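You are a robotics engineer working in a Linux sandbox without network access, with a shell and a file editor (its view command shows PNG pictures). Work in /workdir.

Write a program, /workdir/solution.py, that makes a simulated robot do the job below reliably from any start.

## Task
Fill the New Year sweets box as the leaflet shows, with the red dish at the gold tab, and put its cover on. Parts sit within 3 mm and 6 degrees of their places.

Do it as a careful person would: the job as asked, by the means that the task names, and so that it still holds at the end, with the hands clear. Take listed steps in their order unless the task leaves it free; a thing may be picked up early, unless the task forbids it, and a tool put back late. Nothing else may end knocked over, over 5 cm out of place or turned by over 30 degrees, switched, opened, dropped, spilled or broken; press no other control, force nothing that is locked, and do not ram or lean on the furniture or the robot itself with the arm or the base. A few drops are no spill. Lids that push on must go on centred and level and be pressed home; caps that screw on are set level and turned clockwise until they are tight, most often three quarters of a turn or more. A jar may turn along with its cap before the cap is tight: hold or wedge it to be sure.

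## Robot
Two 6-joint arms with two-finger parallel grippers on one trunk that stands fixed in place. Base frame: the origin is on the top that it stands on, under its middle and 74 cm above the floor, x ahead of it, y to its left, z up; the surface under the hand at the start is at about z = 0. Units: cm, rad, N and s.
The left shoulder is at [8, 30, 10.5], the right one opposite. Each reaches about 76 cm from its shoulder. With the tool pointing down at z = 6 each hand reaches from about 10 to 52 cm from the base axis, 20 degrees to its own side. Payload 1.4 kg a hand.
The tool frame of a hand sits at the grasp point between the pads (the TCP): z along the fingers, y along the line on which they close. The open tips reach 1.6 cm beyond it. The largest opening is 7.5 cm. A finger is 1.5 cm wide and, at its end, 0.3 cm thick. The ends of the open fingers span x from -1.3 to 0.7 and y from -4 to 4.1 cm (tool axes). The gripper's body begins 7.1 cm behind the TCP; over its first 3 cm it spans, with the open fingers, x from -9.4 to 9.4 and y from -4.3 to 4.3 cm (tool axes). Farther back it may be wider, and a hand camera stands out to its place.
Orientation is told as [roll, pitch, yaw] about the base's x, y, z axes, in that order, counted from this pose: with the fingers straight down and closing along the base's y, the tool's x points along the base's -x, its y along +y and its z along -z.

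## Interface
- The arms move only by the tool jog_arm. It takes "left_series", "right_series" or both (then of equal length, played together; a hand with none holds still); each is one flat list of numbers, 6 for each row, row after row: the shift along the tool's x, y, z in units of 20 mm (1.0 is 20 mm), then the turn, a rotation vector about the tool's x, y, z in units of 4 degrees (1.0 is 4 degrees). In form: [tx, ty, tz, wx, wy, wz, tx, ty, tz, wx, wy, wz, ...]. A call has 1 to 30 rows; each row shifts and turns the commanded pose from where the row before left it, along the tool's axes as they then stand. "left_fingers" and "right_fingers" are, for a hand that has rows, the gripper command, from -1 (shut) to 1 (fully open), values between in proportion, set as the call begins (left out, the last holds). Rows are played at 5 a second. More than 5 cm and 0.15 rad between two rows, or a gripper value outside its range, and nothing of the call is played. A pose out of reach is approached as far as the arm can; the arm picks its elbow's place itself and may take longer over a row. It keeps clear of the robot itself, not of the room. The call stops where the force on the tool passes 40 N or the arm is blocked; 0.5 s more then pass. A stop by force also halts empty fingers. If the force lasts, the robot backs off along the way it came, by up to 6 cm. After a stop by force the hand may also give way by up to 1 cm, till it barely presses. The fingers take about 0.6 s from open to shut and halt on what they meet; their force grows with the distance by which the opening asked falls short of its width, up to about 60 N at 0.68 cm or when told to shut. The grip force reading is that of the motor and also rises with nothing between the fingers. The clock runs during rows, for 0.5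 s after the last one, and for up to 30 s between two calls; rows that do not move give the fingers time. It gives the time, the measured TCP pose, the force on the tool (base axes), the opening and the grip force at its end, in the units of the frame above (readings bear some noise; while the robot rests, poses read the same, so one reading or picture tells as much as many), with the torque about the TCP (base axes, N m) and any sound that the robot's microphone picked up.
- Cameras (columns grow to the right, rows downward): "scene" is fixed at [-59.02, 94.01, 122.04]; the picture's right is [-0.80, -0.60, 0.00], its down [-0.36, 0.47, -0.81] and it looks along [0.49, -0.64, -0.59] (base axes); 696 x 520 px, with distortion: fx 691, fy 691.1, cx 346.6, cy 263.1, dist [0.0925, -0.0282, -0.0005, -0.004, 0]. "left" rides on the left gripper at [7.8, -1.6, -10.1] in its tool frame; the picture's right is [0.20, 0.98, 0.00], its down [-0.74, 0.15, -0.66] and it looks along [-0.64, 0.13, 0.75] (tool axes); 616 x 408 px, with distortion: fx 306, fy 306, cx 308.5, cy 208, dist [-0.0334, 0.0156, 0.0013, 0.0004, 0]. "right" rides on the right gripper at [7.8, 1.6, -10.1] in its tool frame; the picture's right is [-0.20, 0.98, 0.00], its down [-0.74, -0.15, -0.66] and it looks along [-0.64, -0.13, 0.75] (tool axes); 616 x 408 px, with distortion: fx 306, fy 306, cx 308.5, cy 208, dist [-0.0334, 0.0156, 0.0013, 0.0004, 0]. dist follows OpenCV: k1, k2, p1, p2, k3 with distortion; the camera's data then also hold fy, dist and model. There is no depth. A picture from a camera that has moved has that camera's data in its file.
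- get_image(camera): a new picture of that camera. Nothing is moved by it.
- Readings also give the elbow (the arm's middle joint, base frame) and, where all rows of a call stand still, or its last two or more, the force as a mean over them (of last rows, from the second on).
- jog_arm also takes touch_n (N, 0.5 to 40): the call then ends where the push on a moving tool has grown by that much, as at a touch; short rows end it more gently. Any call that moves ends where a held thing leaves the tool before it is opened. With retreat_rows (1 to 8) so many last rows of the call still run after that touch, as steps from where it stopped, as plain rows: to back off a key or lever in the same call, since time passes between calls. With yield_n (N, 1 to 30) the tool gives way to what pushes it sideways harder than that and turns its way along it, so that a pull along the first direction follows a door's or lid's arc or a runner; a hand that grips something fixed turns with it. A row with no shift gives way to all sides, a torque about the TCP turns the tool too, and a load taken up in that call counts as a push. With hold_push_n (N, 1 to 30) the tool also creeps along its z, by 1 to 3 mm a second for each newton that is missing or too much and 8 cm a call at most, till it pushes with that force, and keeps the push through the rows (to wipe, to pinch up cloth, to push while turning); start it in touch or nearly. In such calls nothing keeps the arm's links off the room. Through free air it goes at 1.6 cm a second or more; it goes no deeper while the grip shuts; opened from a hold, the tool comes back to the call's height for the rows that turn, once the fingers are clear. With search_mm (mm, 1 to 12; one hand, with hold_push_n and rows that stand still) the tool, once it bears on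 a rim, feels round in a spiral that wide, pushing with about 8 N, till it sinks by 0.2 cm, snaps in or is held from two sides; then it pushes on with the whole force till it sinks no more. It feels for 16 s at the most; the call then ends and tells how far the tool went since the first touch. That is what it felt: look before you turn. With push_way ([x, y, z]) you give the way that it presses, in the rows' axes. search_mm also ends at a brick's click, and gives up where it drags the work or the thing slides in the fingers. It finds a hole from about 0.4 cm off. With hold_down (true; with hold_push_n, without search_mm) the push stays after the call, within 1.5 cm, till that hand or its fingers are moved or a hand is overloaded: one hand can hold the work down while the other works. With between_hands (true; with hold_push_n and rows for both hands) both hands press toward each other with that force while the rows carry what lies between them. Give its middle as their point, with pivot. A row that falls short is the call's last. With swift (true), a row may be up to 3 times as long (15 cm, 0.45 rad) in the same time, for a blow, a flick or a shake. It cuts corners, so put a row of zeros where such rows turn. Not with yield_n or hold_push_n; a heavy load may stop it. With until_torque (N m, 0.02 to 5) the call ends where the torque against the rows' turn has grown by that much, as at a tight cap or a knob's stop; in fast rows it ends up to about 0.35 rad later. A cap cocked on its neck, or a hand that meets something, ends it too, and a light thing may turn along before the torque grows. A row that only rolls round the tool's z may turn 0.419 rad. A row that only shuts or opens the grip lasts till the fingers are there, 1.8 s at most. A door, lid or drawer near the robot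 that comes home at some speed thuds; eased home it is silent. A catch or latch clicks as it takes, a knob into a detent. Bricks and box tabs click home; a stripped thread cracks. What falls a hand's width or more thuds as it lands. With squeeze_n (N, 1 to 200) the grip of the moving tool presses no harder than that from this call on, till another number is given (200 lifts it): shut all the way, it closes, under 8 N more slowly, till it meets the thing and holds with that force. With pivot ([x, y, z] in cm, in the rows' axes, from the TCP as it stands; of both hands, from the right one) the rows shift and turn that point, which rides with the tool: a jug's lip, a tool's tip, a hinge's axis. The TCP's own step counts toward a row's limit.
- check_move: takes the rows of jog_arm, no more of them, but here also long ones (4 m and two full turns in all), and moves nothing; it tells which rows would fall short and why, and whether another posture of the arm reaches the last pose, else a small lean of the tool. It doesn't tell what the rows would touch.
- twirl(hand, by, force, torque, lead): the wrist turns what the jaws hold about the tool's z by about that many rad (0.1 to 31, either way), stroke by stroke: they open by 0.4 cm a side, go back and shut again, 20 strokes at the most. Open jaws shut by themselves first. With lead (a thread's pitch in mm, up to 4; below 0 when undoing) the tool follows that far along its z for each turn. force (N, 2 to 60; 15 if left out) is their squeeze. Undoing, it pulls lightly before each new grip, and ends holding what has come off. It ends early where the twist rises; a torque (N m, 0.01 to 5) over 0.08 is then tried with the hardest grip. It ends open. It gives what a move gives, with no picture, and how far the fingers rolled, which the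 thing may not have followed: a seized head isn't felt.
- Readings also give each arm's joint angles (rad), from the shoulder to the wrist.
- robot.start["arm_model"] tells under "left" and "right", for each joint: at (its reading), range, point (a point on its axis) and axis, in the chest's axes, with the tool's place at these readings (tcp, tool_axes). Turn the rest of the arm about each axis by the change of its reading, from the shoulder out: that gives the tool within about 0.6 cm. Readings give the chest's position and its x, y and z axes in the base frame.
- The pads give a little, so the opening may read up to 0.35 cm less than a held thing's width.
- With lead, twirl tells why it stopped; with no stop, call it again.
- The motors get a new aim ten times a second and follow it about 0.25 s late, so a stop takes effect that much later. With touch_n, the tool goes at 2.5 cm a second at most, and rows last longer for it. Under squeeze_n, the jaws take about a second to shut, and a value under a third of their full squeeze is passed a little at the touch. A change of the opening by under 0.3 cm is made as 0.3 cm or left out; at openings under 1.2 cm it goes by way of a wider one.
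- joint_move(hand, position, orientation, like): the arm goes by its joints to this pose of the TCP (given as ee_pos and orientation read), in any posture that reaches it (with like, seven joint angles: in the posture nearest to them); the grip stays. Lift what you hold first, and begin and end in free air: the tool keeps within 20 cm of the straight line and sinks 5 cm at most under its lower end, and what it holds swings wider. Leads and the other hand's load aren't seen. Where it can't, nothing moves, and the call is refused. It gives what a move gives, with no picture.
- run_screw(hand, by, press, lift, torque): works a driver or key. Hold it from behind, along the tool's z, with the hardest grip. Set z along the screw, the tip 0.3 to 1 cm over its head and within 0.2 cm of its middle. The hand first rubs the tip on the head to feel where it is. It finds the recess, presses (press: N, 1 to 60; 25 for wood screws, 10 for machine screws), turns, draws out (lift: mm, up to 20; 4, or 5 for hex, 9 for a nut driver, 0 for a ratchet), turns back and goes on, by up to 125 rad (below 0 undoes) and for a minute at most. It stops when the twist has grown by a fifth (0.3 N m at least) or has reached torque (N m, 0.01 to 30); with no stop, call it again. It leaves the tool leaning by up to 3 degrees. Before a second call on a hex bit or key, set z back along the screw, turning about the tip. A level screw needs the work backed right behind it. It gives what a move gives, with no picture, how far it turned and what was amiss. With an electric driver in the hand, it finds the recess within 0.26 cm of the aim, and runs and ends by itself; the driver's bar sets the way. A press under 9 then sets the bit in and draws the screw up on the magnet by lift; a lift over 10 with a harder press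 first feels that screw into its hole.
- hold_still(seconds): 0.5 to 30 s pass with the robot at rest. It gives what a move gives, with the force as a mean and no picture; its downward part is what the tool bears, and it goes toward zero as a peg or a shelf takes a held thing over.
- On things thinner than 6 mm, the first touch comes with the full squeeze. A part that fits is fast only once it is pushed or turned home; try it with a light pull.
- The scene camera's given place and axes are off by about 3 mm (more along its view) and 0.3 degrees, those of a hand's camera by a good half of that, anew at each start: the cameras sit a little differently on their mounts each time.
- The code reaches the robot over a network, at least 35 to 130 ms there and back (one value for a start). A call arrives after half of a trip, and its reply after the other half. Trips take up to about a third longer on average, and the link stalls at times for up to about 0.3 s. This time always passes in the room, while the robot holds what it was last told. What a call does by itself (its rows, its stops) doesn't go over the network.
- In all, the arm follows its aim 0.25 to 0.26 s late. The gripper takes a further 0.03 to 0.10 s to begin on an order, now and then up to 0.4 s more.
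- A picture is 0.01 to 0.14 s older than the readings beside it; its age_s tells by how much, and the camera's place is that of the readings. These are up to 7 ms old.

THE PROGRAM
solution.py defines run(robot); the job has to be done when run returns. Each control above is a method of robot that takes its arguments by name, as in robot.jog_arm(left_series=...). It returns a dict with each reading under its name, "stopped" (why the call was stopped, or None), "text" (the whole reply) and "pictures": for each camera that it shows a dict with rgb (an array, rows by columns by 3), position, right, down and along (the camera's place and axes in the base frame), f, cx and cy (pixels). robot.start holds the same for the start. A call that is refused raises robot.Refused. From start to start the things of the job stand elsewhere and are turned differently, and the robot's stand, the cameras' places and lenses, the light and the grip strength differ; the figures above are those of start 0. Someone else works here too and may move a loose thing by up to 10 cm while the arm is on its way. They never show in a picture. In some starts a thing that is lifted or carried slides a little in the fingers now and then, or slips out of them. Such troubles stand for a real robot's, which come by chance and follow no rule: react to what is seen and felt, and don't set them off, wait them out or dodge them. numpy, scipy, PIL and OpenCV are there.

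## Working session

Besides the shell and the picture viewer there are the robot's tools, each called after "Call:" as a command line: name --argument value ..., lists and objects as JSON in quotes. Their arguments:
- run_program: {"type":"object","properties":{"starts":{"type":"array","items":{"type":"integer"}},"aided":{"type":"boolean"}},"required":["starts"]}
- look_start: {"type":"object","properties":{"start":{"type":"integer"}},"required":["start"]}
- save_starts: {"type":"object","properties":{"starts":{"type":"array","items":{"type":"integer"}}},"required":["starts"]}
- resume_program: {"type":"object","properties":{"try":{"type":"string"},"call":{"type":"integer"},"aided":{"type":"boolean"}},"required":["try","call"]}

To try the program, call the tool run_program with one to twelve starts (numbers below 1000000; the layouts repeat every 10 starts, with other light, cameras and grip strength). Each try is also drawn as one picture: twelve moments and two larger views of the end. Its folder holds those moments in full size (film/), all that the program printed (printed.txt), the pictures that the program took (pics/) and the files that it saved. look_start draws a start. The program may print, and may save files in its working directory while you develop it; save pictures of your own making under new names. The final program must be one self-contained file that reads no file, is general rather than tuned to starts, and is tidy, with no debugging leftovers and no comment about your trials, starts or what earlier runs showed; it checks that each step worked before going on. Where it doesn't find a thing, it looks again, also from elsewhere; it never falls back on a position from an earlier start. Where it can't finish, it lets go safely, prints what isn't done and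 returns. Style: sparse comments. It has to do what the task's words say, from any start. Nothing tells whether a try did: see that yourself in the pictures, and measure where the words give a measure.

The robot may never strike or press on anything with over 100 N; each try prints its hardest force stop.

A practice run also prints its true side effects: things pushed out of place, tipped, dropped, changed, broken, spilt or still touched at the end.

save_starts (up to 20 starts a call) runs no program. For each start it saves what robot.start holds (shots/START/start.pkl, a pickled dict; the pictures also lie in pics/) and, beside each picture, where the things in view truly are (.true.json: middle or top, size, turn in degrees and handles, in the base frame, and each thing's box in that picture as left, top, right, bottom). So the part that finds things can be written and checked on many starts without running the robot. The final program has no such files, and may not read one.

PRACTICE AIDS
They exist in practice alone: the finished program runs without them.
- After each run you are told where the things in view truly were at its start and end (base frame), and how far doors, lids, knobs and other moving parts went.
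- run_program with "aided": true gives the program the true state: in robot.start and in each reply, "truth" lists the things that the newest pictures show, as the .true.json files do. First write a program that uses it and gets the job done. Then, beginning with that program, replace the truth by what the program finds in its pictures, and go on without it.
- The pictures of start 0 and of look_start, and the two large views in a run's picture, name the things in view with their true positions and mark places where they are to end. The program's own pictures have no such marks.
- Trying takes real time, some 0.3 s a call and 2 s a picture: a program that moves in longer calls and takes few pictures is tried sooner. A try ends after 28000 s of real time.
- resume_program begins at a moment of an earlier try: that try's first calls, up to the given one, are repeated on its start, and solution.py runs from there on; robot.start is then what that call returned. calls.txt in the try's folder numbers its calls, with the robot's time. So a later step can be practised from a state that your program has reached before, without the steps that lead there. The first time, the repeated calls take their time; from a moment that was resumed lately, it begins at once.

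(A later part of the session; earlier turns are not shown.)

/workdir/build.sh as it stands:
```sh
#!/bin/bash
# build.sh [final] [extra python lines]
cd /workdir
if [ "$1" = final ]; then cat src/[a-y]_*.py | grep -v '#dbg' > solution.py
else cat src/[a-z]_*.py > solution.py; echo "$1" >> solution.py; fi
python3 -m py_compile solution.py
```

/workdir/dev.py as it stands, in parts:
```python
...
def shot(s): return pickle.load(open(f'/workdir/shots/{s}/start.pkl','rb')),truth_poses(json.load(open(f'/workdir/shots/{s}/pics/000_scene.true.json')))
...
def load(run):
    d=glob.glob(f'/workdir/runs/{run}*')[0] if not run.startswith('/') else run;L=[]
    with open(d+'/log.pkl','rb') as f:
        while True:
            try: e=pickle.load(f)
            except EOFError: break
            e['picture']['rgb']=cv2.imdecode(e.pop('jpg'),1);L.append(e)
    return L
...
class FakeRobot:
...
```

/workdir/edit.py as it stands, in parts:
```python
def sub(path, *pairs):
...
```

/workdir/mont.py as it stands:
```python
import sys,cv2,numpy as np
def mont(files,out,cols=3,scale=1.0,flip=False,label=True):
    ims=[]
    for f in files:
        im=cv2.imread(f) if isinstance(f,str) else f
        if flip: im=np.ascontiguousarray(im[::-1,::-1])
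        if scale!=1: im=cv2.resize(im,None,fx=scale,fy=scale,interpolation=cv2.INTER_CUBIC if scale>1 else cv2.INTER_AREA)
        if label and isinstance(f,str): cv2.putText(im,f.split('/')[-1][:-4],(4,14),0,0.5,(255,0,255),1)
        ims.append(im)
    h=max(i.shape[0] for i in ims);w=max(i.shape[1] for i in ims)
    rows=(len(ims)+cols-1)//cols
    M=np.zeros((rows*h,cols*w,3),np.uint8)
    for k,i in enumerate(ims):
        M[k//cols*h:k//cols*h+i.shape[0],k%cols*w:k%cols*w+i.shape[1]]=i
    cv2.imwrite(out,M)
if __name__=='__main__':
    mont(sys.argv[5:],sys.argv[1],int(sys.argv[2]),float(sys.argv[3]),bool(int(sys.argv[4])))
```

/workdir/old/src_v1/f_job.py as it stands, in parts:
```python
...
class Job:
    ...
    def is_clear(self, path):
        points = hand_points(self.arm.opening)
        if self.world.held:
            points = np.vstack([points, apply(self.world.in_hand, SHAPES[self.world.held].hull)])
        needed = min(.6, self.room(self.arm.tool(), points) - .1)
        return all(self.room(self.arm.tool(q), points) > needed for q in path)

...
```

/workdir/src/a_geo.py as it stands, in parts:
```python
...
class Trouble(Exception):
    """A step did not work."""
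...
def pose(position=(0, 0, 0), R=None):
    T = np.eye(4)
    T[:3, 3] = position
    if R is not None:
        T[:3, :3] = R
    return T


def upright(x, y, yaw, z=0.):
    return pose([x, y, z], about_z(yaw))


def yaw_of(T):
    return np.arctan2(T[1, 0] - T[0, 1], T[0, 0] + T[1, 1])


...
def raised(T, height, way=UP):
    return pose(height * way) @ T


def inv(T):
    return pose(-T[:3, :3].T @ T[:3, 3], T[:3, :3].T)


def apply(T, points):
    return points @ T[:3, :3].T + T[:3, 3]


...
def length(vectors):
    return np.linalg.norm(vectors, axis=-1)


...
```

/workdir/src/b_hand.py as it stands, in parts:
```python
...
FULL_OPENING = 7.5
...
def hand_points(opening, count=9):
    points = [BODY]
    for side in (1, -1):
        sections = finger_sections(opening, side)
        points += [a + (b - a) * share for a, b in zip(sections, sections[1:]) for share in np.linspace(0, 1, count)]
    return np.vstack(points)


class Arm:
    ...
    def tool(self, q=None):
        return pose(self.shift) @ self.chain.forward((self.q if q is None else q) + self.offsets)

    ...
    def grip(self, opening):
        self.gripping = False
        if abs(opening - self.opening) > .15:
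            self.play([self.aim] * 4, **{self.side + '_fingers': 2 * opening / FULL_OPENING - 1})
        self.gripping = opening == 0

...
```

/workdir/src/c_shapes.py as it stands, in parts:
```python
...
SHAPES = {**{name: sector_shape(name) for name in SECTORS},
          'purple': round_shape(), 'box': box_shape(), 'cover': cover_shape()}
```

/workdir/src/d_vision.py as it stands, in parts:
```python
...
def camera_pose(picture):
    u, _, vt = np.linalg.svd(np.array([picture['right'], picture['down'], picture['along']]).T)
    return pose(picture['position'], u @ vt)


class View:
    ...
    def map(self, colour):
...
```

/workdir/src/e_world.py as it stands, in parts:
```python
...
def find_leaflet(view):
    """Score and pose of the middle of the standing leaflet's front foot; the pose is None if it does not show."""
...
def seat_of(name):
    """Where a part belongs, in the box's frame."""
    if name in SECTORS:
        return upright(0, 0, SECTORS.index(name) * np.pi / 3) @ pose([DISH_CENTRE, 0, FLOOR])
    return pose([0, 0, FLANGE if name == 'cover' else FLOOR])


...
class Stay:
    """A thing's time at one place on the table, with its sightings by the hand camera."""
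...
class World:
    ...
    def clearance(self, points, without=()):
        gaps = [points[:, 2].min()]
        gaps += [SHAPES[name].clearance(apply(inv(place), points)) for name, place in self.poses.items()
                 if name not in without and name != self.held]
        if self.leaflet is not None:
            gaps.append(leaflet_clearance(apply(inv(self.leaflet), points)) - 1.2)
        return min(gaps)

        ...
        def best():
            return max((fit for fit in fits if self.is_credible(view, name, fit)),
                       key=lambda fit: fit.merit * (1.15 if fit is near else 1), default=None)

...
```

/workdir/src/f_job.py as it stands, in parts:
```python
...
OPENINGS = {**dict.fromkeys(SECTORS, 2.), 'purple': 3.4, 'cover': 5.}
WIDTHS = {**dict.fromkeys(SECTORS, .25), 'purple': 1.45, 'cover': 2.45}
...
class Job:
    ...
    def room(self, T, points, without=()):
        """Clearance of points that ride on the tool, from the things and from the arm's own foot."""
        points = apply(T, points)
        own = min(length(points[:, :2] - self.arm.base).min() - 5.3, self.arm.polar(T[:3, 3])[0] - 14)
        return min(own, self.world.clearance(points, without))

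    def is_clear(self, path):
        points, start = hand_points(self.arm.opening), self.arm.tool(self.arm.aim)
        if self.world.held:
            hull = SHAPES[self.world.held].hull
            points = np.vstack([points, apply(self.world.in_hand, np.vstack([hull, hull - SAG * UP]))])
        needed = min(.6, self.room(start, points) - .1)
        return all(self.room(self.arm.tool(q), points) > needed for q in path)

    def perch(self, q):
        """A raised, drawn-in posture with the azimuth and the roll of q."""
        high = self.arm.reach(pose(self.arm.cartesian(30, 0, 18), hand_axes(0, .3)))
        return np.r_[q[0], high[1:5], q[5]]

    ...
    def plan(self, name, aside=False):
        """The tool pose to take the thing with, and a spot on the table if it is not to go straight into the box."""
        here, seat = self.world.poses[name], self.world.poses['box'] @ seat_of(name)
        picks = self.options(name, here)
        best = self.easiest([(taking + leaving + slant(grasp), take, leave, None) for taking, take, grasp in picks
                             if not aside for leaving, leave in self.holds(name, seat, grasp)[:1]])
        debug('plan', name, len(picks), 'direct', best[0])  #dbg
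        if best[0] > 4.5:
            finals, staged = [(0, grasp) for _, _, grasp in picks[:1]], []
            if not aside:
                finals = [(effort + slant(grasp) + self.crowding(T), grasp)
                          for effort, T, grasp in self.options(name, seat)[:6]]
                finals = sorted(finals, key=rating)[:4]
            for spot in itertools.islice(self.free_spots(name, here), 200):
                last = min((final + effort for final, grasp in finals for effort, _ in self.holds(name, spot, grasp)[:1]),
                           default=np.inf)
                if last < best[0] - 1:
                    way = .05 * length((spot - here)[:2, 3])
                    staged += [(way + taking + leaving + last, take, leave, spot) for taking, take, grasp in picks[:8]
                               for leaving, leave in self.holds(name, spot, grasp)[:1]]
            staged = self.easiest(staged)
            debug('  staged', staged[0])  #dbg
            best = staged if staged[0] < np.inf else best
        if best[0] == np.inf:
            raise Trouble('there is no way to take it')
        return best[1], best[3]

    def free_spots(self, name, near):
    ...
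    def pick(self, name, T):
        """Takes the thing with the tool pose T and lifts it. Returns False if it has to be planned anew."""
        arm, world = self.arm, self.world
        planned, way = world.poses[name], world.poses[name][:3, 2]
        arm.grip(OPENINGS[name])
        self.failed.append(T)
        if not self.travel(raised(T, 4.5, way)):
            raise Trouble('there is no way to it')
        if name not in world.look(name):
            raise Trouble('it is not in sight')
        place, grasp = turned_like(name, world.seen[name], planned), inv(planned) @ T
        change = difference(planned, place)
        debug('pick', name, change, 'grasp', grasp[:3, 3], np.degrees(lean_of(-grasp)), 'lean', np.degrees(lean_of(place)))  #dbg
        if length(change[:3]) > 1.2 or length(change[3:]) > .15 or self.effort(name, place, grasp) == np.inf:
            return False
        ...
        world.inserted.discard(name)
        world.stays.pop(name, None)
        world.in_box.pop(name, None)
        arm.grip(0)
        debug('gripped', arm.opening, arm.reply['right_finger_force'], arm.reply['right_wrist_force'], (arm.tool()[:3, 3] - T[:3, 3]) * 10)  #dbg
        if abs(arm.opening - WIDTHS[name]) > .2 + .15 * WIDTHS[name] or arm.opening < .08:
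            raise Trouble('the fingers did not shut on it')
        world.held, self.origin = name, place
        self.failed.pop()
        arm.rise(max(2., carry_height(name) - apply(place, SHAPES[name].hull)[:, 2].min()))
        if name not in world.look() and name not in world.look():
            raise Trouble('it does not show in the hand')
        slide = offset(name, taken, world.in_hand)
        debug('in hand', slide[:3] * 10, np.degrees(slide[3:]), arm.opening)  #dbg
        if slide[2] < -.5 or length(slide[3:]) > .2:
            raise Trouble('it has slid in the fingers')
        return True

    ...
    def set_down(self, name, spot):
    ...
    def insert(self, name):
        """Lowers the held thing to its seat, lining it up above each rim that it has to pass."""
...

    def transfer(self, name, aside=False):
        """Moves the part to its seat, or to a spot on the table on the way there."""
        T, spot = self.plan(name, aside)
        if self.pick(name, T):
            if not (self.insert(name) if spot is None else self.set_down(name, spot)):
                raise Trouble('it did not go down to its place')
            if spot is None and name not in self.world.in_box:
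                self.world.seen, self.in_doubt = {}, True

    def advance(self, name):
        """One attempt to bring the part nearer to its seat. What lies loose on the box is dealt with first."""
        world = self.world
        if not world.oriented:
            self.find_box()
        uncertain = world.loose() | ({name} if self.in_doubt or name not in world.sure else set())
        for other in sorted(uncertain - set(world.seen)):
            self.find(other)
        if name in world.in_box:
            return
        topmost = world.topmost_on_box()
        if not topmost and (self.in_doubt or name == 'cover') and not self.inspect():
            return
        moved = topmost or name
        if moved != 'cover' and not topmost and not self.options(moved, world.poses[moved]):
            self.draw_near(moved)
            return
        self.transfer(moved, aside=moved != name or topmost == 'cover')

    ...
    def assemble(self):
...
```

```bash
cd /workdir && cp -r src old/src_041 && python3 - <<'EOF'
from edit import sub
sub('f_job.py',
("""        points, start = hand_points(self.arm.opening), self.arm.tool(self.arm.aim)
""","""        points = hand_points(self.arm.opening)
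"""),
("""        needed = min(.6, self.room(start, points) - .1)
        return all(""","""        start, end = [self.room(self.arm.tool(q), points) for q in (self.arm.aim, path[-1])]
        needed = min(.6, start - .1, max(.1, end - .1))
        return all("""),
("""        \"\"\"The tool pose to take the thing with, and a spot on the table if it is not to go straight into the box.\"\"\"
""","""        \"\"\"The tool poses to take and to leave the thing with, and a spot on the table if it is to go there first.\"\"\"
"""),
("        return best[1], best[3]\n","        return best[1:]\n"),
("""        arm.grip(OPENINGS[name])
        self.failed.append(T)
""","""        arm.grip(OPENINGS[name])
"""),
("""== np.inf:
            return False
        T, way = place""","""== np.inf:
            self.failed.append(T)
            return False
        T, way = place"""),
("""        self.failed.pop()
""",""),
(("    def transfer(self","    def advance("),'''    @contextlib.contextmanager
    def trying(self, T):
        """Notes a tool pose that leads to trouble, so that the next plan prefers another."""
        try:
            yield
        except Trouble as trouble:
            if not isinstance(trouble, Slipped):
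                self.failed.append(T)
            raise

    def transfer(self, name, aside=False):
        """Moves the part to its seat, or to a spot on the table on the way there."""
        take, leave, spot = self.plan(name, aside)
        with self.trying(take):
            if not self.pick(name, take):
                return
        with self.trying(leave):
            if not (self.insert(name) if spot is None else self.set_down(name, spot)):
                raise Trouble('it did not go down to its place')
        if spot is None and name not in self.world.in_box:
            self.world.seen, self.in_doubt = {}, True

'''))
EOF
grep -n "def transfer" -B12 -A22 src/f_job.py; cat edit.py; cat src/e_world.py
```

```text
507-        arm.rise(np.clip(14 - arm.tool()[2, 3], 3, 8))
508-
509-    @contextlib.contextmanager
510-    def trying(self, T):
511-        """Notes a tool pose that leads to trouble, so that the next plan prefers another."""
512-        try:
513-            yield
514-        except Trouble as trouble:
515-            if not isinstance(trouble, Slipped):
516-                self.failed.append(T)
517-            raise
518-
519:    def transfer(self, name, aside=False):
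520-        """Moves the part to its seat, or to a spot on the table on the way there."""
521-        take, leave, spot = self.plan(name, aside)
522-        with self.trying(take):
523-            if not self.pick(name, take):
524-                return
525-        with self.trying(leave):
526-            if not (self.insert(name) if spot is None else self.set_down(name, spot)):
527-                raise Trouble('it did not go down to its place')
528-        if spot is None and name not in self.world.in_box:
529-            self.world.seen, self.in_doubt = {}, True
530-
531-    def advance(self, name):
532-        """One attempt to bring the part nearer to its seat. What lies loose on the box is dealt with first."""
533-        world = self.world
534-        if not world.oriented:
535-            self.find_box()
536-        uncertain = world.loose() | ({name} if self.in_doubt or name not in world.sure else set())
537-        for other in sorted(uncertain - set(world.seen)):
538-            self.find(other)
539-        if name in world.in_box:
540-            return
541-        topmost = world.topmost_on_box()
def sub(path, *pairs):
    path='/workdir/src/'+path
    s=open(path).read()
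    for a,b in pairs:
        if isinstance(a,tuple):
            assert s.count(a[0])==1,(path,a[0],s.count(a[0]))
            i=s.index(a[0]);j=s.index(a[1],i) if a[1] else len(s)
            s=s[:i]+b+s[j:]
        else:
            assert s.count(a)==1,(path,a,s.count(a))
            s=s.replace(a,b)
    open(path,'w').write(s)


# ---------------------------------------------------------------- what stands where

LEAFLET_WIDTH, LEAFLET_HEIGHT = 42., 30.
LEAFLET_UP = np.array([np.sin(.49), 0, np.cos(.49)])
TAB = at_height(np.mgrid[13.9:14.9:.3, -1.2:1.3:.4].reshape(2, -1).T, .6)
TAB_RADIUS = 2.
MODEL_ERROR = np.diag(np.square([.07, .07, .07, .004, .004, .008]))
CALIBRATION_SPREAD = np.r_[[.08] * 6, [3.] * 3, [.15] * 3, [.003] * 3]


def find_leaflet(view):
    """Score and pose of the middle of the standing leaflet's front foot; the pose is None if it does not show."""
    paper = np.log((view.image[..., 2] + .02) / (view.image[..., 0] + .02)).clip(0, .25) * ramp(view.hsv[..., 2], .45, .7)
    paper = cv2.GaussianBlur(paper, (0, 0), 1.5)
    rings = []
    for grow in (-.9, 1.2):
        y, low, high = LEAFLET_WIDTH / 2 + grow, -grow, LEAFLET_HEIGHT + grow
        ring = edge(np.array([[-y, low], [y, low], [y, high], [-y, high]]), 0, 1, AWAY, '', step=3.5)['point']
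        rings.append(ring[:, :1] * [0, 1, 0] + ring[:, 1:2] * LEAFLET_UP)
    feet = at_height(np.mgrid[35:80:1., -65:45:1.].reshape(2, -1).T, 0)
    best = (.03, None)
    for yaw in np.radians(np.arange(-40, 41, 4)):
        inner, outer = [view.read(paper, feet[:, None] + ring @ about_z(yaw).T).mean(1) for ring in rings]
        i = (inner - outer).argmax()
        best = max(best, (inner[i] - outer[i], upright(*feet[i, :2], yaw)), key=rating)
    debug('leaflet', best[0])  #dbg
    return best


def find_on_table(view, name):
    return search(view, name, pose([32, -28, 0]), (40, 62))[0]


def leaflet_clearance(points):
    ahead = points @ np.cross(LEAFLET_UP, [0, 1, 0])
    return np.maximum(ahead, np.abs(points[:, 1]) - LEAFLET_WIDTH / 2).min()


def seat_of(name):
    """Where a part belongs, in the box's frame."""
    if name in SECTORS:
        return upright(0, 0, SECTORS.index(name) * np.pi / 3) @ pose([DISH_CENTRE, 0, FLOOR])
    return pose([0, 0, FLANGE if name == 'cover' else FLOOR])


def turned_like(name, place, model):
    """The place; for a round thing, turned about its axis as the model is."""
    return place if name in SECTORS else place @ upright(0, 0, yaw_of(inv(place) @ model))


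def offset(name, target, place):
    return difference(turned_like(name, target, place), place)


def standing(T, covariance):
    """The measured pose T, drawn toward standing level on the table."""
    bound = [2, 3, 4]
    miss = difference(T, upright(*T[:2, 3], yaw_of(T)))[bound]
    both = covariance[np.ix_(bound, bound)] + np.diag(np.square([.1, .005, .005]))
    return nudged(T, covariance[:, bound] @ np.linalg.solve(both, miss))


class Stay:
    """A thing's time at one place on the table, with its sightings by the hand camera."""

    def __init__(self, place, anchor=None):
        self.place, self.anchor, self.sightings = np.r_[place[:2, 3], yaw_of(place)], anchor, []


class World:
    """Keeps the things' poses and calibrates the arm on them.

    A thing stands on the table (stays), is seated (in_box), is held, or else lies askew.
    """

    def __init__(self, robot, arm):
        self.robot, self.arm = robot, arm
        self.given_mount = inv(arm.reading) @ camera_pose(robot.start['pictures'][arm.side])
        self.mount_error = np.zeros(6)
        self.poses, self.stays, self.history, self.in_box, self.seen = {}, {}, [], {}, {}
        self.sure, self.handled, self.inserted = set(), set(), set()
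        self.oriented, self.pictures = False, 0
        self.held, self.in_hand, self.leaflet = None, None, None

    @property
    def mount(self):
        return nudged(self.given_mount, self.mount_error)

    def scene_view(self, reply=None):
        picture = (reply or self.robot.get_image(camera='scene'))['pictures']['scene']
        log_view(View(picture, camera_pose(picture)), None, {})  #dbg
        return View(picture, camera_pose(picture))

    def overview(self):
        """Rough places from the scene camera, before and after the left arm has made way."""
        views = [self.scene_view(self.robot.start), self.scene_view()]
        self.leaflet = max(map(find_leaflet, views), key=rating)[1]
        for name in SHAPES:
            score, place = max((find_on_table(view, name) for view in views), key=rating)
            if score > .82:
                self.poses[name] = place
                self.stays[name] = Stay(place, anchor=place[:2, 3].copy())

    def hint(self, name):
        """Where the scene camera faintly shows the thing, or None."""
        score, place = find_on_table(self.scene_view(), name)
        debug('HINT', name, score, place[:2, 3])  #dbg
        return place if score > .4 and self.clearance(place[None, :3, 3] + UP, without=SHAPES) > 0 else None

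    def lose(self, name):
        """The thing is not where it was thought to be. A place that only the scene camera gave is dropped."""
        self.sure.discard(name)
        stay = self.stays.get(name)
        if stay and stay.anchor is not None and not stay.sightings:
            del self.poses[name], self.stays[name]

    def clearance(self, points, without=()):
        gaps = [points[:, 2].min()]
        gaps += [SHAPES[name].clearance(apply(inv(place), points)) for name, place in self.poses.items()
                 if name not in without and name != self.held]
        if self.leaflet is not None:
            gaps.append(leaflet_clearance(apply(inv(self.leaflet), points)) - 1.2)
        return min(gaps)

    def room_at(self, name, place):
        """How far a part that is set down at the place stays from the other things and from the box's tab."""
        points, tab = apply(raised(place, 2.), SHAPES[name].hull), apply(self.poses['box'], TAB.mean(0))
        return min(self.clearance(points, [name]), length((points - tab)[:, :2]).min() - TAB_RADIUS)

    def loose(self):
        """The parts that have been handled and are neither seated nor known to stand on the table."""
        return self.handled - set(self.in_box) - set(self.stays)

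    def topmost_on_box(self):
        near = [name for name in self.loose()
                if length((self.poses[name] - self.poses['box'])[:2, 3]) < (27 if name == 'cover' else 19)]
        return max(near, key=lambda name: (name == 'cover', self.poses[name][2, 3]), default=None)

    def hand_view(self):
        picture = self.robot.get_image(camera=self.arm.side)['pictures'][self.arm.side]
        q = self.arm.chain.inverse(camera_pose(picture) @ inv(self.given_mount))
        q = self.arm.q if q is None else q
        view = View(picture, self.arm.tool(q) @ self.mount)
        if 'cover' in self.handled:
            view.unveil()
        view.free[-82:] = 0
        for side in (1, -1):
            sections = apply(inv(self.mount), finger_sections(self.arm.opening, side))
            for lower, upper, margin in zip(sections, sections[1:], (4, 7, 10)):
                view.blank(np.vstack([lower, upper]), margin)
        return view, q

    def obstacles(self, view, without):
        return [(SHAPES[name], inv(view.camera) @ self.poses[name]) for name in SHAPES if name in self.sure - set(without)]

    def fit(self, view, name, place, spread, reach):
        """Fits a thing near the place; the box is fitted together with the rims of the dishes in it."""
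        inside = {other: seat for other, seat in self.in_box.items() if name == 'box' and other != 'cover'}
        parts = [(SHAPES[name], SHAPES[name].edges, pose())]
        parts += [(SHAPES[dish], SHAPES[dish].rim, seat) for dish, seat in inside.items()]
        return Fit(view, parts, inv(view.camera) @ place, self.obstacles(view, [name, *inside]), spread, reach)

    def is_on_table(self, view, name, fit):
        T, slack = view.camera @ fit.pose, 1 if self.pictures > 3 else 5
        if name in self.handled and length((T - self.poses['box'])[:2, 3]) < 14:
            return False
        return lean_of(T) < .07 * slack and abs(T[2, 3]) < (.3 + .03 * length(fit.pose[:3, 3])) * slack

    def is_credible(self, view, name, fit, quality=.5, count=45):
        if name == 'box' and fit.count > 120:
            quality = .3
        if fit.quality < quality or fit.count < count:
            return False
        if not (self.is_on_table(view, name, fit) or name in self.handled and 0 < (view.camera @ fit.pose)[2, 3] < 8):
            return False
        if name in ('box', 'cover'):
            return True
        shape = SHAPES[name]
        sweets = shape.sweets[in_sight(view, shape, fit.pose, shape.sweets, self.obstacles(view, [name]))]
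        return len(sweets) > 3 and sample(view.map(CONTENTS[name]), view.pixels(apply(fit.pose, sweets))).mean() > .3

    def follow(self, view, name):
        """The fit of the held thing, which may have slid or swung between the pads; None if it does not show."""
        pads = view.camera @ inv(self.mount) @ pose(BITE)
        firm = self.fit(view, name, self.poses[name], [.03] * 3 + [.004] * 3, .2)
        slid = self.fit(view, name, self.poses[name], [.3] * 3 + [.04] * 3, .4)
        fits = [firm if firm.merit > .85 * slid.merit else slid]
        for swing, slide in itertools.product((0, .25, -.25), (0, .7, 1.4)):
            if all(fit.quality < .65 for fit in fits):
                guess = raised(pads @ pose(R=rotation([0, swing, 0])) @ inv(pads) @ self.poses[name], -slide)
                fits.append(self.fit(view, name, guess, [1.] * 3 + [.2] * 3, 1.2))
        debug('  follow', name, [f'{f.quality:.2f}/{f.count:.0f}' for f in fits])  #dbg
        return max((fit for fit in fits if fit.quality > (.3 if fit is fits[0] else .4) and fit.count > 20),
                   key=lambda fit: fit.merit * (1.2 if fit is fits[0] else 1), default=None)

    def guesses(self, view, name, centre, span, least):
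        """Rough poses of a thing that stands on the table."""
        found = [place for score, place in search(view, name, upright(*centre, 0), span) if score > least]
        if name != 'box':
            return found
        yaw = yaw_of(self.poses[name]) if name in self.sure else 0
        turns = (0, .35, -.35, .7, -.7)[:5 if self.in_box else 3]
        found = [upright(*place[:2, 3], yaw + turn) for place in found for turn in turns]
        return found + [place @ inv(seat) for dish, seat in self.in_box.items() if dish in SECTORS
                        for score, place in search(view, dish, upright(*centre, 0, FLOOR), span + 9)[:1] if score > .7]

    def askew_guesses(self, view, name, centre, span):
        """Rough poses of a thing that lies on others."""
        leans = [(0, 0, 1.), (0, 0, 3.5)]
        leans += [(lean, way, 2.5) for lean, ways in ((.35, 6), (.7, 8)) for way in np.arange(ways) * 2 * np.pi / ways]
        frames = [pose([*centre, z], rotation(about_z(way)[:, 0] * lean)) for lean, way, z in leans]
        found = [match for frame in frames for match in search(view, name, frame, span)[:2]]
        return [place for score, place in sorted(found, key=rating, reverse=True)[:8] if score > .45]

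    def dropped_covers(self):
        """Rough poses of a cover that lies on the box's rim, or with one side on the box and the other on the table."""
        seat, last = self.poses['box'] @ seat_of('cover'), self.poses['cover'][:2, 3]
        spots = last + np.vstack([[0, 0], circle(3., 6), circle(6., 10)])
        ways = at_height(spots - seat[:2, 3], 0)
        leans = .18 * np.cross(UP, ways) / (length(ways)[:, None] + 1e-6)
        return [seat, raised(seat, .7)], [pose([*spot, 2.4], rotation(lean)) for spot, lean in zip(spots, leans)]

    def refits(self, view, name, fit):
        """Fits from poses around one that has caught on some of the thing's edges only."""
        top, fits = pose([0, 0, SHAPES[name].height]), []
        moves = [pose(shift) for shift in (*at_height(circle(1.2, 6), 0), UP, -UP)]
        moves += [top @ pose(R=rotation(lean)) @ inv(top) for lean in at_height(circle(.12, 6), 0)]
        merit = 0
        while .25 < fit.quality < .7 and fit.merit > 1.05 * merit and len(fits) < 3 * len(moves):
            fits += [self.fit(view, name, view.camera @ fit.pose @ move, (1, 1, 1, .1, .1, .1), 1.2) for move in moves]
            merit, fit = fit.merit, max(fits, key=lambda other: other.merit)
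        return fits

    def recognise(self, view, name, wanted):
        """The fit of a thing, near its last place or else farther off; None if it does not show."""
        fits, near = [], None

        def best():
            return max((fit for fit in fits if self.is_credible(view, name, fit)),
                       key=lambda fit: fit.merit * (1.15 if fit is near else 1), default=None)

        if name in self.sure and self.pictures > 2:
            spread = (1, 1, .4, .03, .03, .15) if name in self.stays or name == 'box' else (.7, .7, .7, .1, .1, .1)
            near = self.fit(view, name, self.poses[name], spread, .7)
            fits.append(near)
            seat = self.poses['box'] @ seat_of(name) if name in self.handled else None
            if seat is not None and length((self.poses[name] - seat)[:2, 3]) < 6:
                seated = self.fit(view, name, seat, (.4, .4, .03, .003, .003, .03), .5 if name == 'cover' else .3)
                debug('  as seated', name, f'{seated.quality:.2f}/{seated.count:.0f}', f'{fits[0].quality:.2f}/{fits[0].count:.0f}')  #dbg
                if seated.merit > .75 * near.merit and self.is_credible(view, name, seated, .45, 30):
                    return seated
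            if near.quality > .6 and near.count > 30:
                return near
        elif name != 'box' and self.pictures < 3:
            return None
        if name in self.sure:
            centre, span = self.poses[name][:2, 3], 13
        else:
            centre, span = apply(view.camera, np.array([0, 0, 1.2 * view.camera[2, 3]]))[:2], 28
        spread = (3, 3, 3, .1, .1, .3) if self.pictures < 4 else (2, 2, .6, .04, .04, .3)
        guesses = self.guesses(view, name, centre, span, .35 if wanted else .65)
        fits += [self.fit(view, name, guess, spread, 1.8 if name == 'box' else 1.2) for guess in guesses]
        if wanted and name in self.handled and (best() is None or best().quality < .7):
            flat, leaning = self.dropped_covers() if name == 'cover' else ([], [])
            leaning += self.askew_guesses(view, name, centre, span)
            fits += [self.fit(view, name, guess, (1, 1, 1, .1, .1, .1), 1.2) for guess in flat]
            fits += [self.fit(view, name, guess, (2, 2, 2, .25, .25, .3), 1.2) for guess in leaning]
            fits += self.refits(view, name, max(fits, key=lambda fit: fit.merit)) if fits else []
        if wanted: debug('  sought', name, [f'{f.quality:.2f}/{f.count:.0f}' for f in fits])  #dbg
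        return best()

    def look(self, *wanted):
        """Takes a hand picture and updates what it shows. Returns the poses as measured in this picture."""
        view, q = self.hand_view()
        fits = {}
        if self.held:
            self.poses[self.held] = self.arm.tool(q) @ self.in_hand
        for name in sorted(SHAPES, key=lambda name: (name != self.held, name != 'box')):
            if name == self.held:
                fit = self.follow(view, name)
            else:
                fit = (name in wanted or name not in self.in_box) and self.recognise(view, name, name in wanted)
            if fit:
                fits[name] = fit
                self.record(view, q, name, fit)
        self.pictures += bool(fits)
        self.calibrate()
        view.camera = self.arm.tool(q) @ self.mount
        if 'box' in fits and (not self.oriented or not self.in_box):
            self.orient_box(view, fits['box'])
        self.seen = {name: standing(view.camera @ fit.pose, fit.covariance) if name in self.stays else view.camera @ fit.pose
                     for name, fit in fits.items()}
        for name in self.handled & set(self.seen) - {self.held}:
            self.judge_seat(name)
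        self.poses.update({name: self.poses['box'] @ seat for name, seat in self.in_box.items()})
        if self.held in self.seen:
            self.in_hand = inv(self.arm.tool(q)) @ self.seen[self.held]
        log_view(view, q, fits, self)  #dbg
        return self.seen

    def judge_seat(self, name):
        """Only a part that was lowered by hand counts as seated; once seen askew, it has to be set anew."""
        miss = offset(name, self.seen.get('box', self.poses['box']) @ seat_of(name), self.seen[name])
        if length(miss[:2]) < 3: debug('seated?', name, miss[:3] * 10, np.degrees(miss[3:]))  #dbg
        self.in_box.pop(name, None)
        if name in self.inserted and length(miss[:2]) < .6 and -.8 < miss[2] < .45 and length(miss[3:]) < .07:
            self.in_box[name] = seat_of(name) @ upright(*np.clip(.6 * miss[[0, 1, 5]], [-.12, -.12, -.02], [.12, .12, .02]))
        elif 'box' in self.seen and length(miss[:2]) < 1.5:
            self.inserted.discard(name)

    def record(self, view, q, name, fit):
        self.sure.add(name)
        self.poses[name] = view.camera @ fit.pose
        if name == self.held or name in self.handled and not self.is_on_table(view, name, fit):
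            self.stays.pop(name, None)
            return
        place, stay = standing(self.poses[name], fit.covariance), self.stays.get(name)
        distance = length(fit.pose[:3, 3])
        moved = length(place[:2, 3] - stay.place[:2]) if stay else np.inf
        turned = stay and name in SECTORS and abs(wrap(yaw_of(place) - stay.place[2])) > .13
        jumped = turned or moved > (.045 * distance if self.pictures > 3 else 8)
        if jumped and moved < np.inf and stay.sightings: debug('  new stay', name, moved)  #dbg
        if name == 'box' and not jumped:
            fit.turn(np.pi / 3 * round(wrap(stay.place[2] - yaw_of(place)) / (np.pi / 3)))
            place = standing(view.camera @ fit.pose, fit.covariance)
        if jumped or not stay.sightings:
            stay = Stay(place, stay.anchor if moved < 7 and not stay.sightings else None)
        if not stay.sightings:
            self.history.append(stay)
        self.stays[name], self.poses[name] = stay, place
        covariance = fit.covariance + MODEL_ERROR * (distance / 20) ** 2
        stay.sightings.append((q, fit.pose, np.linalg.inv(np.linalg.cholesky(covariance)), SYMMETRY[name]))
        if name == 'box':
            self.oriented = self.oriented and not jumped
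            self.poses.update({other: place @ seat for other, seat in self.in_box.items()})

    def orient_box(self, view, fit):
        """Tells the box's six like turns apart by the gold tab and by the sweets already in it."""
        marks = [('gold', TAB)] + [(CONTENTS[name], apply(seat, SHAPES[name].sweets))
                                   for name, seat in self.in_box.items() if name in SECTORS]
        turns, others = [upright(0, 0, k * np.pi / 3) for k in range(6)], self.obstacles(view, ['box', *self.in_box])

        def likeness(colour, points, T):
            shown = in_sight(view, SHAPES['box'], T, points, others)
            return np.mean(sample(view.map(colour), view.pixels(apply(T, points))) * shown)

        scores = np.array([sum(likeness(*mark, fit.pose @ turn) for mark in marks) for turn in turns])
        second, best = np.sort(scores)[-2:]
        if not self.oriented or scores.argmax(): debug('tab', scores)  #dbg
        if best > .35 + 1.3 * second:
            angle = scores.argmax() * np.pi / 3
            fit.turn(angle)
            self.stays['box'].place[2] += angle
            self.poses['box'] = self.poses['box'] @ upright(0, 0, angle)
            self.oriented = True

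    def calibrate(self):
        """Least squares for joint offsets, base shift, camera mount and the things' places, over all sightings."""
        arm, size = self.arm, 15 + 3 * len(self.history)
        for _ in range(4 if self.pictures < 8 else 2):
            normal, gradient = np.zeros((size, size)), np.zeros(size)
            for i, stay in enumerate(self.history):
                own = np.arange(15 + 3 * i, 18 + 3 * i)
                columns = np.r_[:15, own]
                for q, seen, whiten, symmetry in stay.sightings:
                    miss, slopes = self.sighting_miss(q, seen, upright(*stay.place), symmetry)
                    miss, slopes = whiten @ miss, whiten @ slopes
                    weight = 1 / (1 + miss @ miss / (16 if self.pictures > 4 else 4000))
                    normal[np.ix_(columns, columns)] += weight * slopes.T @ slopes
                    gradient[columns] += weight * slopes.T @ miss
                normal[own, own] += .01
                if stay.anchor is not None:
                    miss = stay.place[:2] - stay.anchor
                    weight = 1 / (1 + miss @ miss / 4)
                    normal[own[:2], own[:2]] += weight
                    gradient[own[:2]] += weight * miss
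            normal[:15, :15] += np.diag(CALIBRATION_SPREAD ** -2)
            gradient[:15] += np.r_[arm.offsets, arm.shift, self.mount_error] / CALIBRATION_SPREAD ** 2
            step = -np.linalg.solve(normal, gradient)
            arm.offsets, arm.shift = arm.offsets + step[:6], arm.shift + step[6:9]
            self.mount_error = self.mount_error + step[9:15]
            for stay, change in zip(self.history, step[15:].reshape(-1, 3)):
                stay.place += change
        for name, stay in self.stays.items():
            self.poses[name] = upright(*stay.place)

    def sighting_miss(self, q, seen, place, symmetry):
        arm = self.arm
        frames = [pose(arm.shift) @ frame for frame in arm.chain.frames(q + arm.offsets)]
        camera = frames[-1] @ arm.chain.tool @ self.mount
        measured = camera @ seen
        spare = symmetry * round(wrap(yaw_of(measured) - yaw_of(place)) / symmetry)
        place = place @ upright(0, 0, spare)
        joint_axes = np.array([frame[:3, :3] @ axis for frame, axis in zip(frames, arm.chain.axes)])
        joint_points = np.array([apply(frame, point) for frame, point in zip(frames, arm.chain.points)])
        none, camera_axes = np.zeros((3, 3)), camera[:3, :3].T
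        shifts = np.vstack([np.cross(joint_axes, measured[:3, 3] - joint_points), np.eye(3), camera_axes,
                            np.cross(camera_axes, measured[:3, 3] - camera[:3, 3]), -np.diag([1., 1, 0])])
        turns = np.vstack([joint_axes, none, none, camera_axes, -np.diag([0, 0, 1.])])
        return difference(place, measured), np.c_[shifts @ place[:3, :3], turns @ place[:3, :3]].T
```

```bash
cd /workdir && nproc && ls shots | head -30 | tr '\n' ' ' && cat > kin.py <<'EOF'
"""Kinematic dry run of the job with perfect sight: finds layouts on which plan and route disagree."""
import sys, io
import dev
from dev import *
G=dev.__dict__
MSG=[]
G['debug']=lambda *a: MSG.append(a) if a and a[0] in('NO ROUTE','TROUBLE') else None
G['save_state']=lambda *a:None
def make(seed, moves=2):
    rng=np.random.default_rng(seed)
    start,truth=shot(seed%20)
    for k in range(20):
        if len(truth)==9: break
        truth={**shot(seed%10+10*(k%2))[1],**truth}
    j=Job(FakeRobot(start)); w=j.world; arm=j.arm
    arm.offsets=rng.normal(0,.025,6)*[.3,1,1,1,1,2]; arm.shift=rng.normal(0,.5,3)
    w.leaflet=LEAF[seed%10]
    real={n:T.copy() for n,T in truth.items()}
    w.poses=dict(real)
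    missing=set(SHAPES)-set(real)
    if missing: return None,missing
    moved=[]
    for n in rng.choice(list(SHAPES),moves,replace=False):
        for _ in range(50):
            a=rng.uniform(0,7);d=rng.uniform(5,10)
            P=pose([d*np.cos(a),d*np.sin(a),0])@real[n]@upright(0,0,rng.normal(0,.2))
            pts=apply(raised(P,2),SHAPES[n].hull)
            if w.clearance(pts,[n])>1 and length(pts[:,:2]-arm.base).min()>9 and all(n==m or SHAPES[n].clearance(apply(inv(P),apply(raised(real[m],1),SHAPES[m].hull)))>.5 for m in real):
                real[n]=w.poses[n]=P; moved.append((str(n),P[:2,3].round(0).tolist())); break
    w.sure=set(real); w.stays={n:Stay(T) for n,T in real.items()}; w.history=[Stay(T) for T in real.values()]; w.oriented=True; w.pictures=9
    def play(path,pace=3,**o):
        if 'right_fingers' in o:
            want=(o['right_fingers']+1)/2*FULL_OPENING
            arm.opening=want if want else WIDTHS[j.current]
        arm.q=arm.aim=path[-1]; return True
    arm.play=play; arm.reply={'clock':0,'right_wrist_force':0,'right_finger_force':0}
    def look(*wanted):
        if w.held: w.poses[w.held]=arm.tool()@w.in_hand
        for n in w.handled-{w.held}:
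            T=w.poses[n]; seat=w.poses['box']@seat_of(n)
            if n in w.inserted: w.in_box[n]=seat_of(n); w.poses[n]=seat
            elif n not in w.stays:
                w.poses[n]=upright(*T[:2,3],yaw_of(T)); w.stays[n]=Stay(w.poses[n])
        w.seen=dict(w.poses); return w.seen
    w.look=look
    pick=j.pick; j.picks=0
    def pick2(name,T):
        j.current=name; j.picks+=1; return pick(name,T)
    j.pick=pick2
    arm.opening=2.; arm.q=arm.aim=j.perch(arm.q)
    return j,moved
import os
if os.path.exists('leaf.pkl'): LEAF=pickle.load(open('leaf.pkl','rb'))
else:
    LEAF={}
    for s in range(10):
        c=[]
        for k in (s,s+10):
            p=shot(k)[0]['pictures']['scene']; c.append(find_leaflet(View(p,camera_pose(p))))
        LEAF[s]=max(c,key=rating)[1]
    pickle.dump(LEAF,open('leaf.pkl','wb'))
def one(seed,moves=2):
    MSG.clear(); t=time.time()
    j,moved=make(seed,moves)
    if j is None: return seed,'missing',moved
    out=io.StringIO()
    try:
        with contextlib.redirect_stdout(out): j.assemble()
        res='ok'
    except Trouble as e: res='FAIL '+str(e)
    tr=collections.Counter(f'{m[1]}: {m[2]}' for m in MSG if m[0]=='TROUBLE')
    return seed,res,j.picks,dict(tr),moved,j.world.poses['box'][:2,3].round(0).tolist(),round(time.time()-t)
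if __name__=='__main__':
    import multiprocessing as mp
    a,b,m=map(int,sys.argv[1:4])
    with mp.Pool(int(os.environ.get('NP',4))) as p:
        R=p.starmap(one,[(s,m) for s in range(a,b)],1)
    for r in R:
        if r[1]!='ok' or r[3]: print(*r)
    print(collections.Counter(r[1][:4] for r in R), 'picks',np.mean([r[2] for r in R if r[1]=='ok']),'time',np.mean([r[-1] for r in R if r[1]=='ok']))
EOF
OMP_NUM_THREADS=1 timeout 550 python3 kin.py 0 20 0
```

```text
2
0 1 10 11 12 13 14 15 16 17 18 19 2 20000 20011 20022 20033 20044 20055 20066 20077 20088 20099 3 31100 31111 31122 31133 31144 31155 Counter({'ok': 20}) picks 9.3 time 13.95
```

```bash
cd /workdir && (NP=2 OMP_NUM_THREADS=1 python3 kin.py 20 160 2 > kin_a.txt 2>&1; echo done >> kin_a.txt) ; cat kin_a.txt | cut -c1-300
```

```text
Counter({'ok': 140}) picks 9.32857142857143 time 7.285714285714286
done
```

```bash
cd /workdir && ./build.sh && (NP=1 OMP_NUM_THREADS=1 nohup python3 kin.py 160 400 4 > kin_b.txt 2>&1 &) ; sleep 1
```

```text
(no output)
```

Call:
run_program --starts '[797017,123457,234567,345677]'

```text
start 797017: the program ran to its end; ended at 406 s after 302 calls; force stops 0; side effects: none; picture: runs/042_start797017/film.png
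truly, at the start (base frame, cm): lacquer sweets box middle [30.3, -24.3, 1.5], turned -91.0 degrees; ginger dish middle [22.9, -74.8, 1.6], turned -14.0 degrees; lotus seed dish middle [45.2, -47.2, 1.6], turned -91.0 degrees; coconut dish middle [20.3, -46.0, 1.6], turned -99.0 degrees; melon seed dish middle [41.5, -64.5, 1.6], turned -88.0 degrees; kumquat dish middle [11.4, -60.4, 1.6], turned -19.0 degrees; winter melon dish middle [31.0, -50.1, 1.6], turned -91.0 degrees; peanut dish middle [50.3, -12.8, 2.5], turned -93.0 degrees; sweets box cover middle [38.3, 9.4, 4.2], turned -82.0 degrees
truly, at the end (base frame, cm): lacquer sweets box middle [30.3, -24.3, 1.5], turned -91.0 degrees; ginger dish middle [22.9, -24.2, 2.6], turned 88.0 degrees; lotus seed dish middle [26.9, -31.4, 2.6], turned 149.0 degrees; coconut dish middle [35.2, -31.6, 2.6], turned -151.0 degrees; melon seed dish middle [39.4, -24.4, 2.6], turned -91.0 degrees; kumquat dish middle [35.5, -17.3, 2.6], turned -31.0 degrees; winter melon dish middle [27.2, -17.1, 2.6], turned 29.0 degrees; peanut dish middle [31.1, -24.4, 3.5], turned -101.0 degrees; sweets box cover middle [31.1, -24.4, 5.2], turned -119.0 degrees; leaflet middle [66.0, -23.6, 13.3], turned -90.0 degrees; folded pink t-shirt middle [25.3, 90.7, 5.2], turned -90.0 degrees; folded white t-shirt middle [26.0, 90.7, 3.1], turned -89.0 degrees; folded blue t-shirt middle [24.7, 91.3, 1.0], turned -91.0 degrees

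start 123457: the program ran to its end; ended at 390 s after 315 calls; force stops 0; side effects: none; picture: runs/042_start123457/film.png
truly, at the start (base frame, cm): lacquer sweets box middle [30.3, -24.3, 1.5], turned -91.0 degrees; ginger dish middle [22.9, -74.8, 1.6], turned -14.0 degrees; lotus seed dish middle [45.2, -47.2, 1.6], turned -91.0 degrees; coconut dish middle [20.3, -46.0, 1.6], turned -99.0 degrees; melon seed dish middle [41.5, -64.5, 1.6], turned -88.0 degrees; kumquat dish middle [11.4, -60.4, 1.6], turned -19.0 degrees; winter melon dish middle [31.0, -50.1, 1.6], turned -91.0 degrees; peanut dish middle [50.3, -12.8, 2.5], turned -93.0 degrees; sweets box cover middle [38.3, 9.4, 4.2], turned -82.0 degrees
truly, at the end (base frame, cm): lacquer sweets box middle [30.3, -24.3, 1.5], turned -91.0 degrees; ginger dish middle [23.0, -24.1, 2.6], turned 89.0 degrees; lotus seed dish middle [27.0, -31.3, 2.6], turned 150.0 degrees; coconut dish middle [35.3, -31.6, 2.6], turned -151.0 degrees; melon seed dish middle [39.5, -24.4, 2.6], turned -91.0 degrees; kumquat dish middle [35.5, -17.2, 2.6], turned -31.0 degrees; winter melon dish middle [27.2, -17.1, 2.6], turned 29.0 degrees; peanut dish middle [31.1, -24.3, 3.5], turned -100.0 degrees; sweets box cover middle [31.2, -24.3, 5.2], turned -117.0 degrees; leaflet middle [66.0, -23.6, 13.3], turned -90.0 degrees; folded pink t-shirt middle [25.3, 90.7, 5.2], turned -90.0 degrees; folded white t-shirt middle [26.0, 90.7, 3.1], turned -89.0 degrees; folded blue t-shirt middle [24.7, 91.3, 1.0], turned -91.0 degrees

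start 234567: the program ran to its end; ended at 418 s after 342 calls; force stops 0; side effects: none; picture: runs/042_start234567/film.png
truly, at the start (base frame, cm): lacquer sweets box middle [30.3, -24.3, 1.5], turned -91.0 degrees; ginger dish middle [22.9, -74.8, 1.6], turned -14.0 degrees; lotus seed dish middle [45.2, -47.2, 1.6], turned -91.0 degrees; coconut dish middle [20.3, -46.0, 1.6], turned -99.0 degrees; melon seed dish middle [41.5, -64.5, 1.6], turned -88.0 degrees; kumquat dish middle [11.4, -60.4, 1.6], turned -19.0 degrees; winter melon dish middle [31.0, -50.1, 1.6], turned -91.0 degrees; peanut dish middle [50.3, -12.8, 2.5], turned -93.0 degrees; sweets box cover middle [38.3, 9.4, 4.2], turned -82.0 degrees
truly, at the end (base frame, cm): lacquer sweets box middle [30.3, -24.3, 1.5], turned -91.0 degrees; ginger dish middle [23.0, -24.2, 2.6], turned 89.0 degrees; lotus seed dish middle [26.9, -31.5, 2.6], turned 149.0 degrees; coconut dish middle [35.2, -31.6, 2.6], turned -151.0 degrees; melon seed dish middle [39.5, -24.5, 2.6], turned -91.0 degrees; kumquat dish middle [35.5, -17.3, 2.6], turned -31.0 degrees; winter melon dish middle [27.2, -17.2, 2.6], turned 29.0 degrees; peanut dish middle [31.2, -24.3, 3.5], turned -105.0 degrees; sweets box cover middle [31.1, -24.4, 5.2], turned -126.0 degrees; leaflet middle [66.0, -23.6, 13.3], turned -90.0 degrees; folded pink t-shirt middle [25.3, 90.7, 5.2], turned -90.0 degrees; folded white t-shirt middle [26.0, 90.7, 3.1], turned -89.0 degrees; folded blue t-shirt middle [24.7, 91.3, 1.0], turned -91.0 degrees

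start 345677: the program ran to its end; ended at 400 s after 322 calls; force stops 0; side effects: none; picture: runs/042_start345677/film.png
truly, at the start (base frame, cm): lacquer sweets box middle [30.3, -24.3, 1.5], turned -91.0 degrees; ginger dish middle [22.9, -74.8, 1.6], turned -14.0 degrees; lotus seed dish middle [45.2, -47.2, 1.6], turned -91.0 degrees; coconut dish middle [20.3, -46.0, 1.6], turned -99.0 degrees; melon seed dish middle [41.5, -64.5, 1.6], turned -88.0 degrees; kumquat dish middle [11.4, -60.4, 1.6], turned -19.0 degrees; winter melon dish middle [31.0, -50.1, 1.6], turned -91.0 degrees; peanut dish middle [50.3, -12.8, 2.5], turned -93.0 degrees; sweets box cover middle [38.3, 9.4, 4.2], turned -82.0 degrees
truly, at the end (base frame, cm): lacquer sweets box middle [30.3, -24.3, 1.5], turned -91.0 degrees; ginger dish middle [23.0, -24.1, 2.6], turned 89.0 degrees; lotus seed dish middle [26.9, -31.4, 2.6], turned 150.0 degrees; coconut dish middle [35.3, -31.6, 2.6], turned -151.0 degrees; melon seed dish middle [39.5, -24.4, 2.6], turned -91.0 degrees; kumquat dish middle [35.5, -17.3, 2.6], turned -31.0 degrees; winter melon dish middle [27.2, -17.1, 2.6], turned 29.0 degrees; peanut dish middle [31.2, -24.3, 3.5], turned -106.0 degrees; sweets box cover middle [31.2, -24.3, 5.2], turned -119.0 degrees; leaflet middle [66.0, -23.6, 13.3], turned -90.0 degrees; folded pink t-shirt middle [25.3, 90.7, 5.2], turned -90.0 degrees; folded white t-shirt middle [26.0, 90.7, 3.1], turned -89.0 degrees; folded blue t-shirt middle [24.7, 91.3, 1.0], turned -91.0 degrees
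```

```bash
cd /workdir && ./brief2.sh 042 | head -40; cat brief2.sh; cat build.sh; cat kin_b.txt
```

```text
== runs/042_start123457 
  staged 5.78
== runs/042_start234567 
  staged 5.72
== runs/042_start345677 
  staged 5.76
== runs/042_start797017 
#!/bin/bash
for d in runs/$1*; do echo "== $d $(cat $d/printed.txt | tail -3)"; grep "TROUBLE\|SLIP\|staged\|allowed\|STOP\|ROUTE\|new stay\|^bottom\|insert.* [34] \[\|DROP" $d/debug.txt -h | awk '!/^bottom/ || /^bottom/ {if ($0 ~ /^bottom/) {s=$0; gsub(/[\[\]]/," ",s); split(s,a," "); if (a[4]<3) next}; print}' | cut -c1-200; done
#!/bin/bash
# build.sh [final] [extra python lines]
cd /workdir
if [ "$1" = final ]; then cat src/[a-y]_*.py | grep -v '#dbg' > solution.py
else cat src/[a-z]_*.py > solution.py; echo "$1" >> solution.py; fi
python3 -m py_compile solution.py
```

View /workdir/runs/042_start797017/film.png

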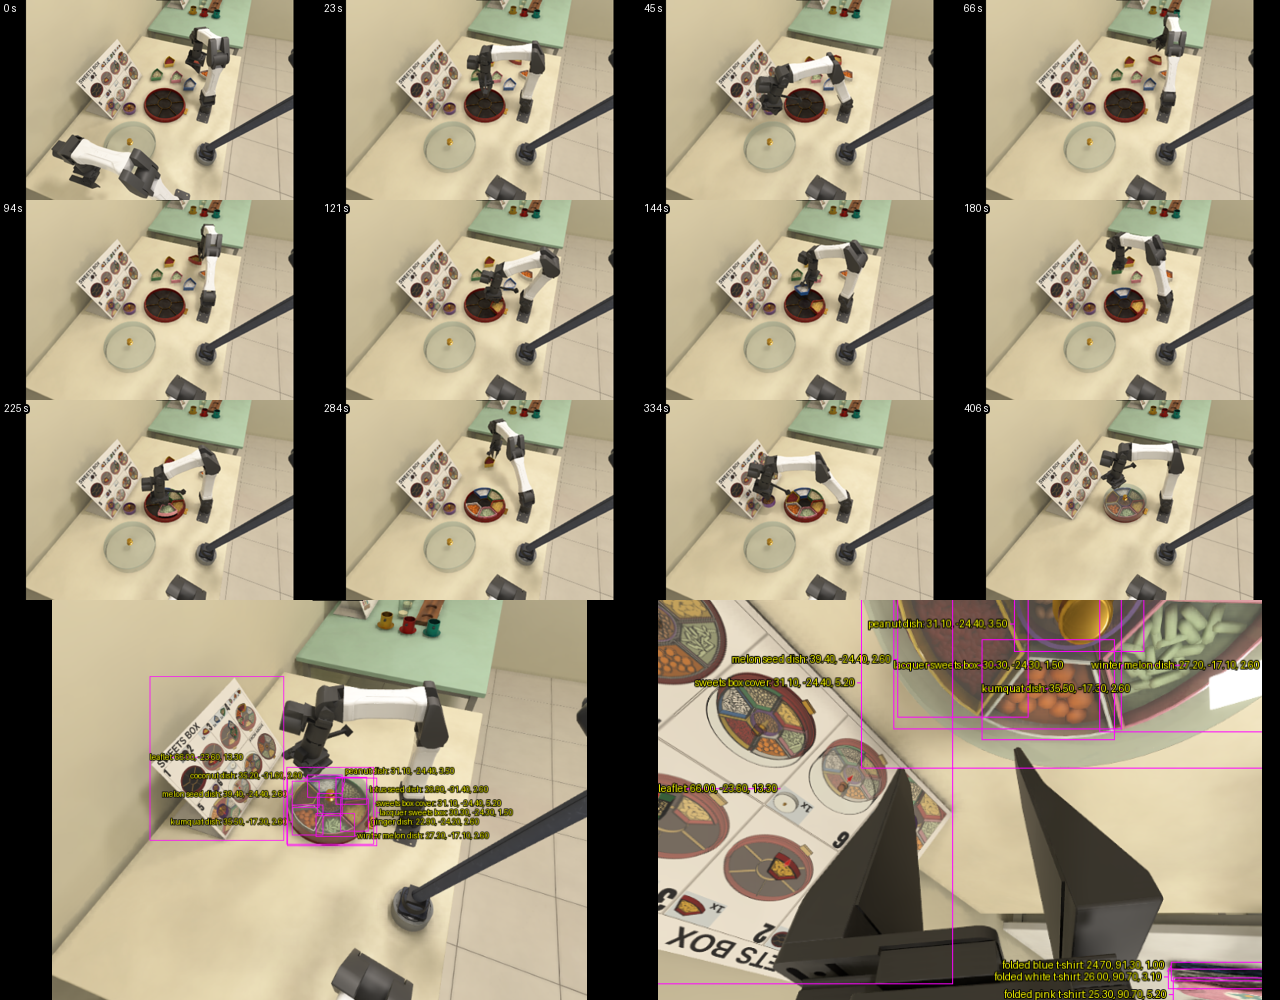

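```bash
cd /workdir && for i in $(seq 56); do if [ -s kin_b.txt ] && ! pgrep -f kin.py >/dev/null; then break; fi; sleep 10; done; cut -c1-330 kin_b.txt
```

```text
(no output)
```

```bash
cd /workdir && for i in $(seq 56); do if ! pgrep -f "kin.py 160" >/dev/null; then break; fi; sleep 10; done; cut -c1-330 kin_b.txt; ps aux | grep kin.py | head
```

```text
agent    13655  0.0  0.0   4320  2680 ?        S    01:32   0:00 grep kin.py
```

```bash
cd /workdir && for i in $(seq 56); do if ! kill -0 13321 2>/dev/null; then break; fi; sleep 10; done; cut -c1-330 kin_b.txt
```

```text
(no output)
```

```bash
cd /workdir && for i in $(seq 56); do if ! kill -0 13321 2>/dev/null; then break; fi; sleep 10; done; cut -c1-330 kin_b.txt; which py-spy
```

```text
which: no py-spy in (/usr/local/sbin:/usr/local/bin:/usr/sbin:/usr/bin:/sbin:/bin)
```

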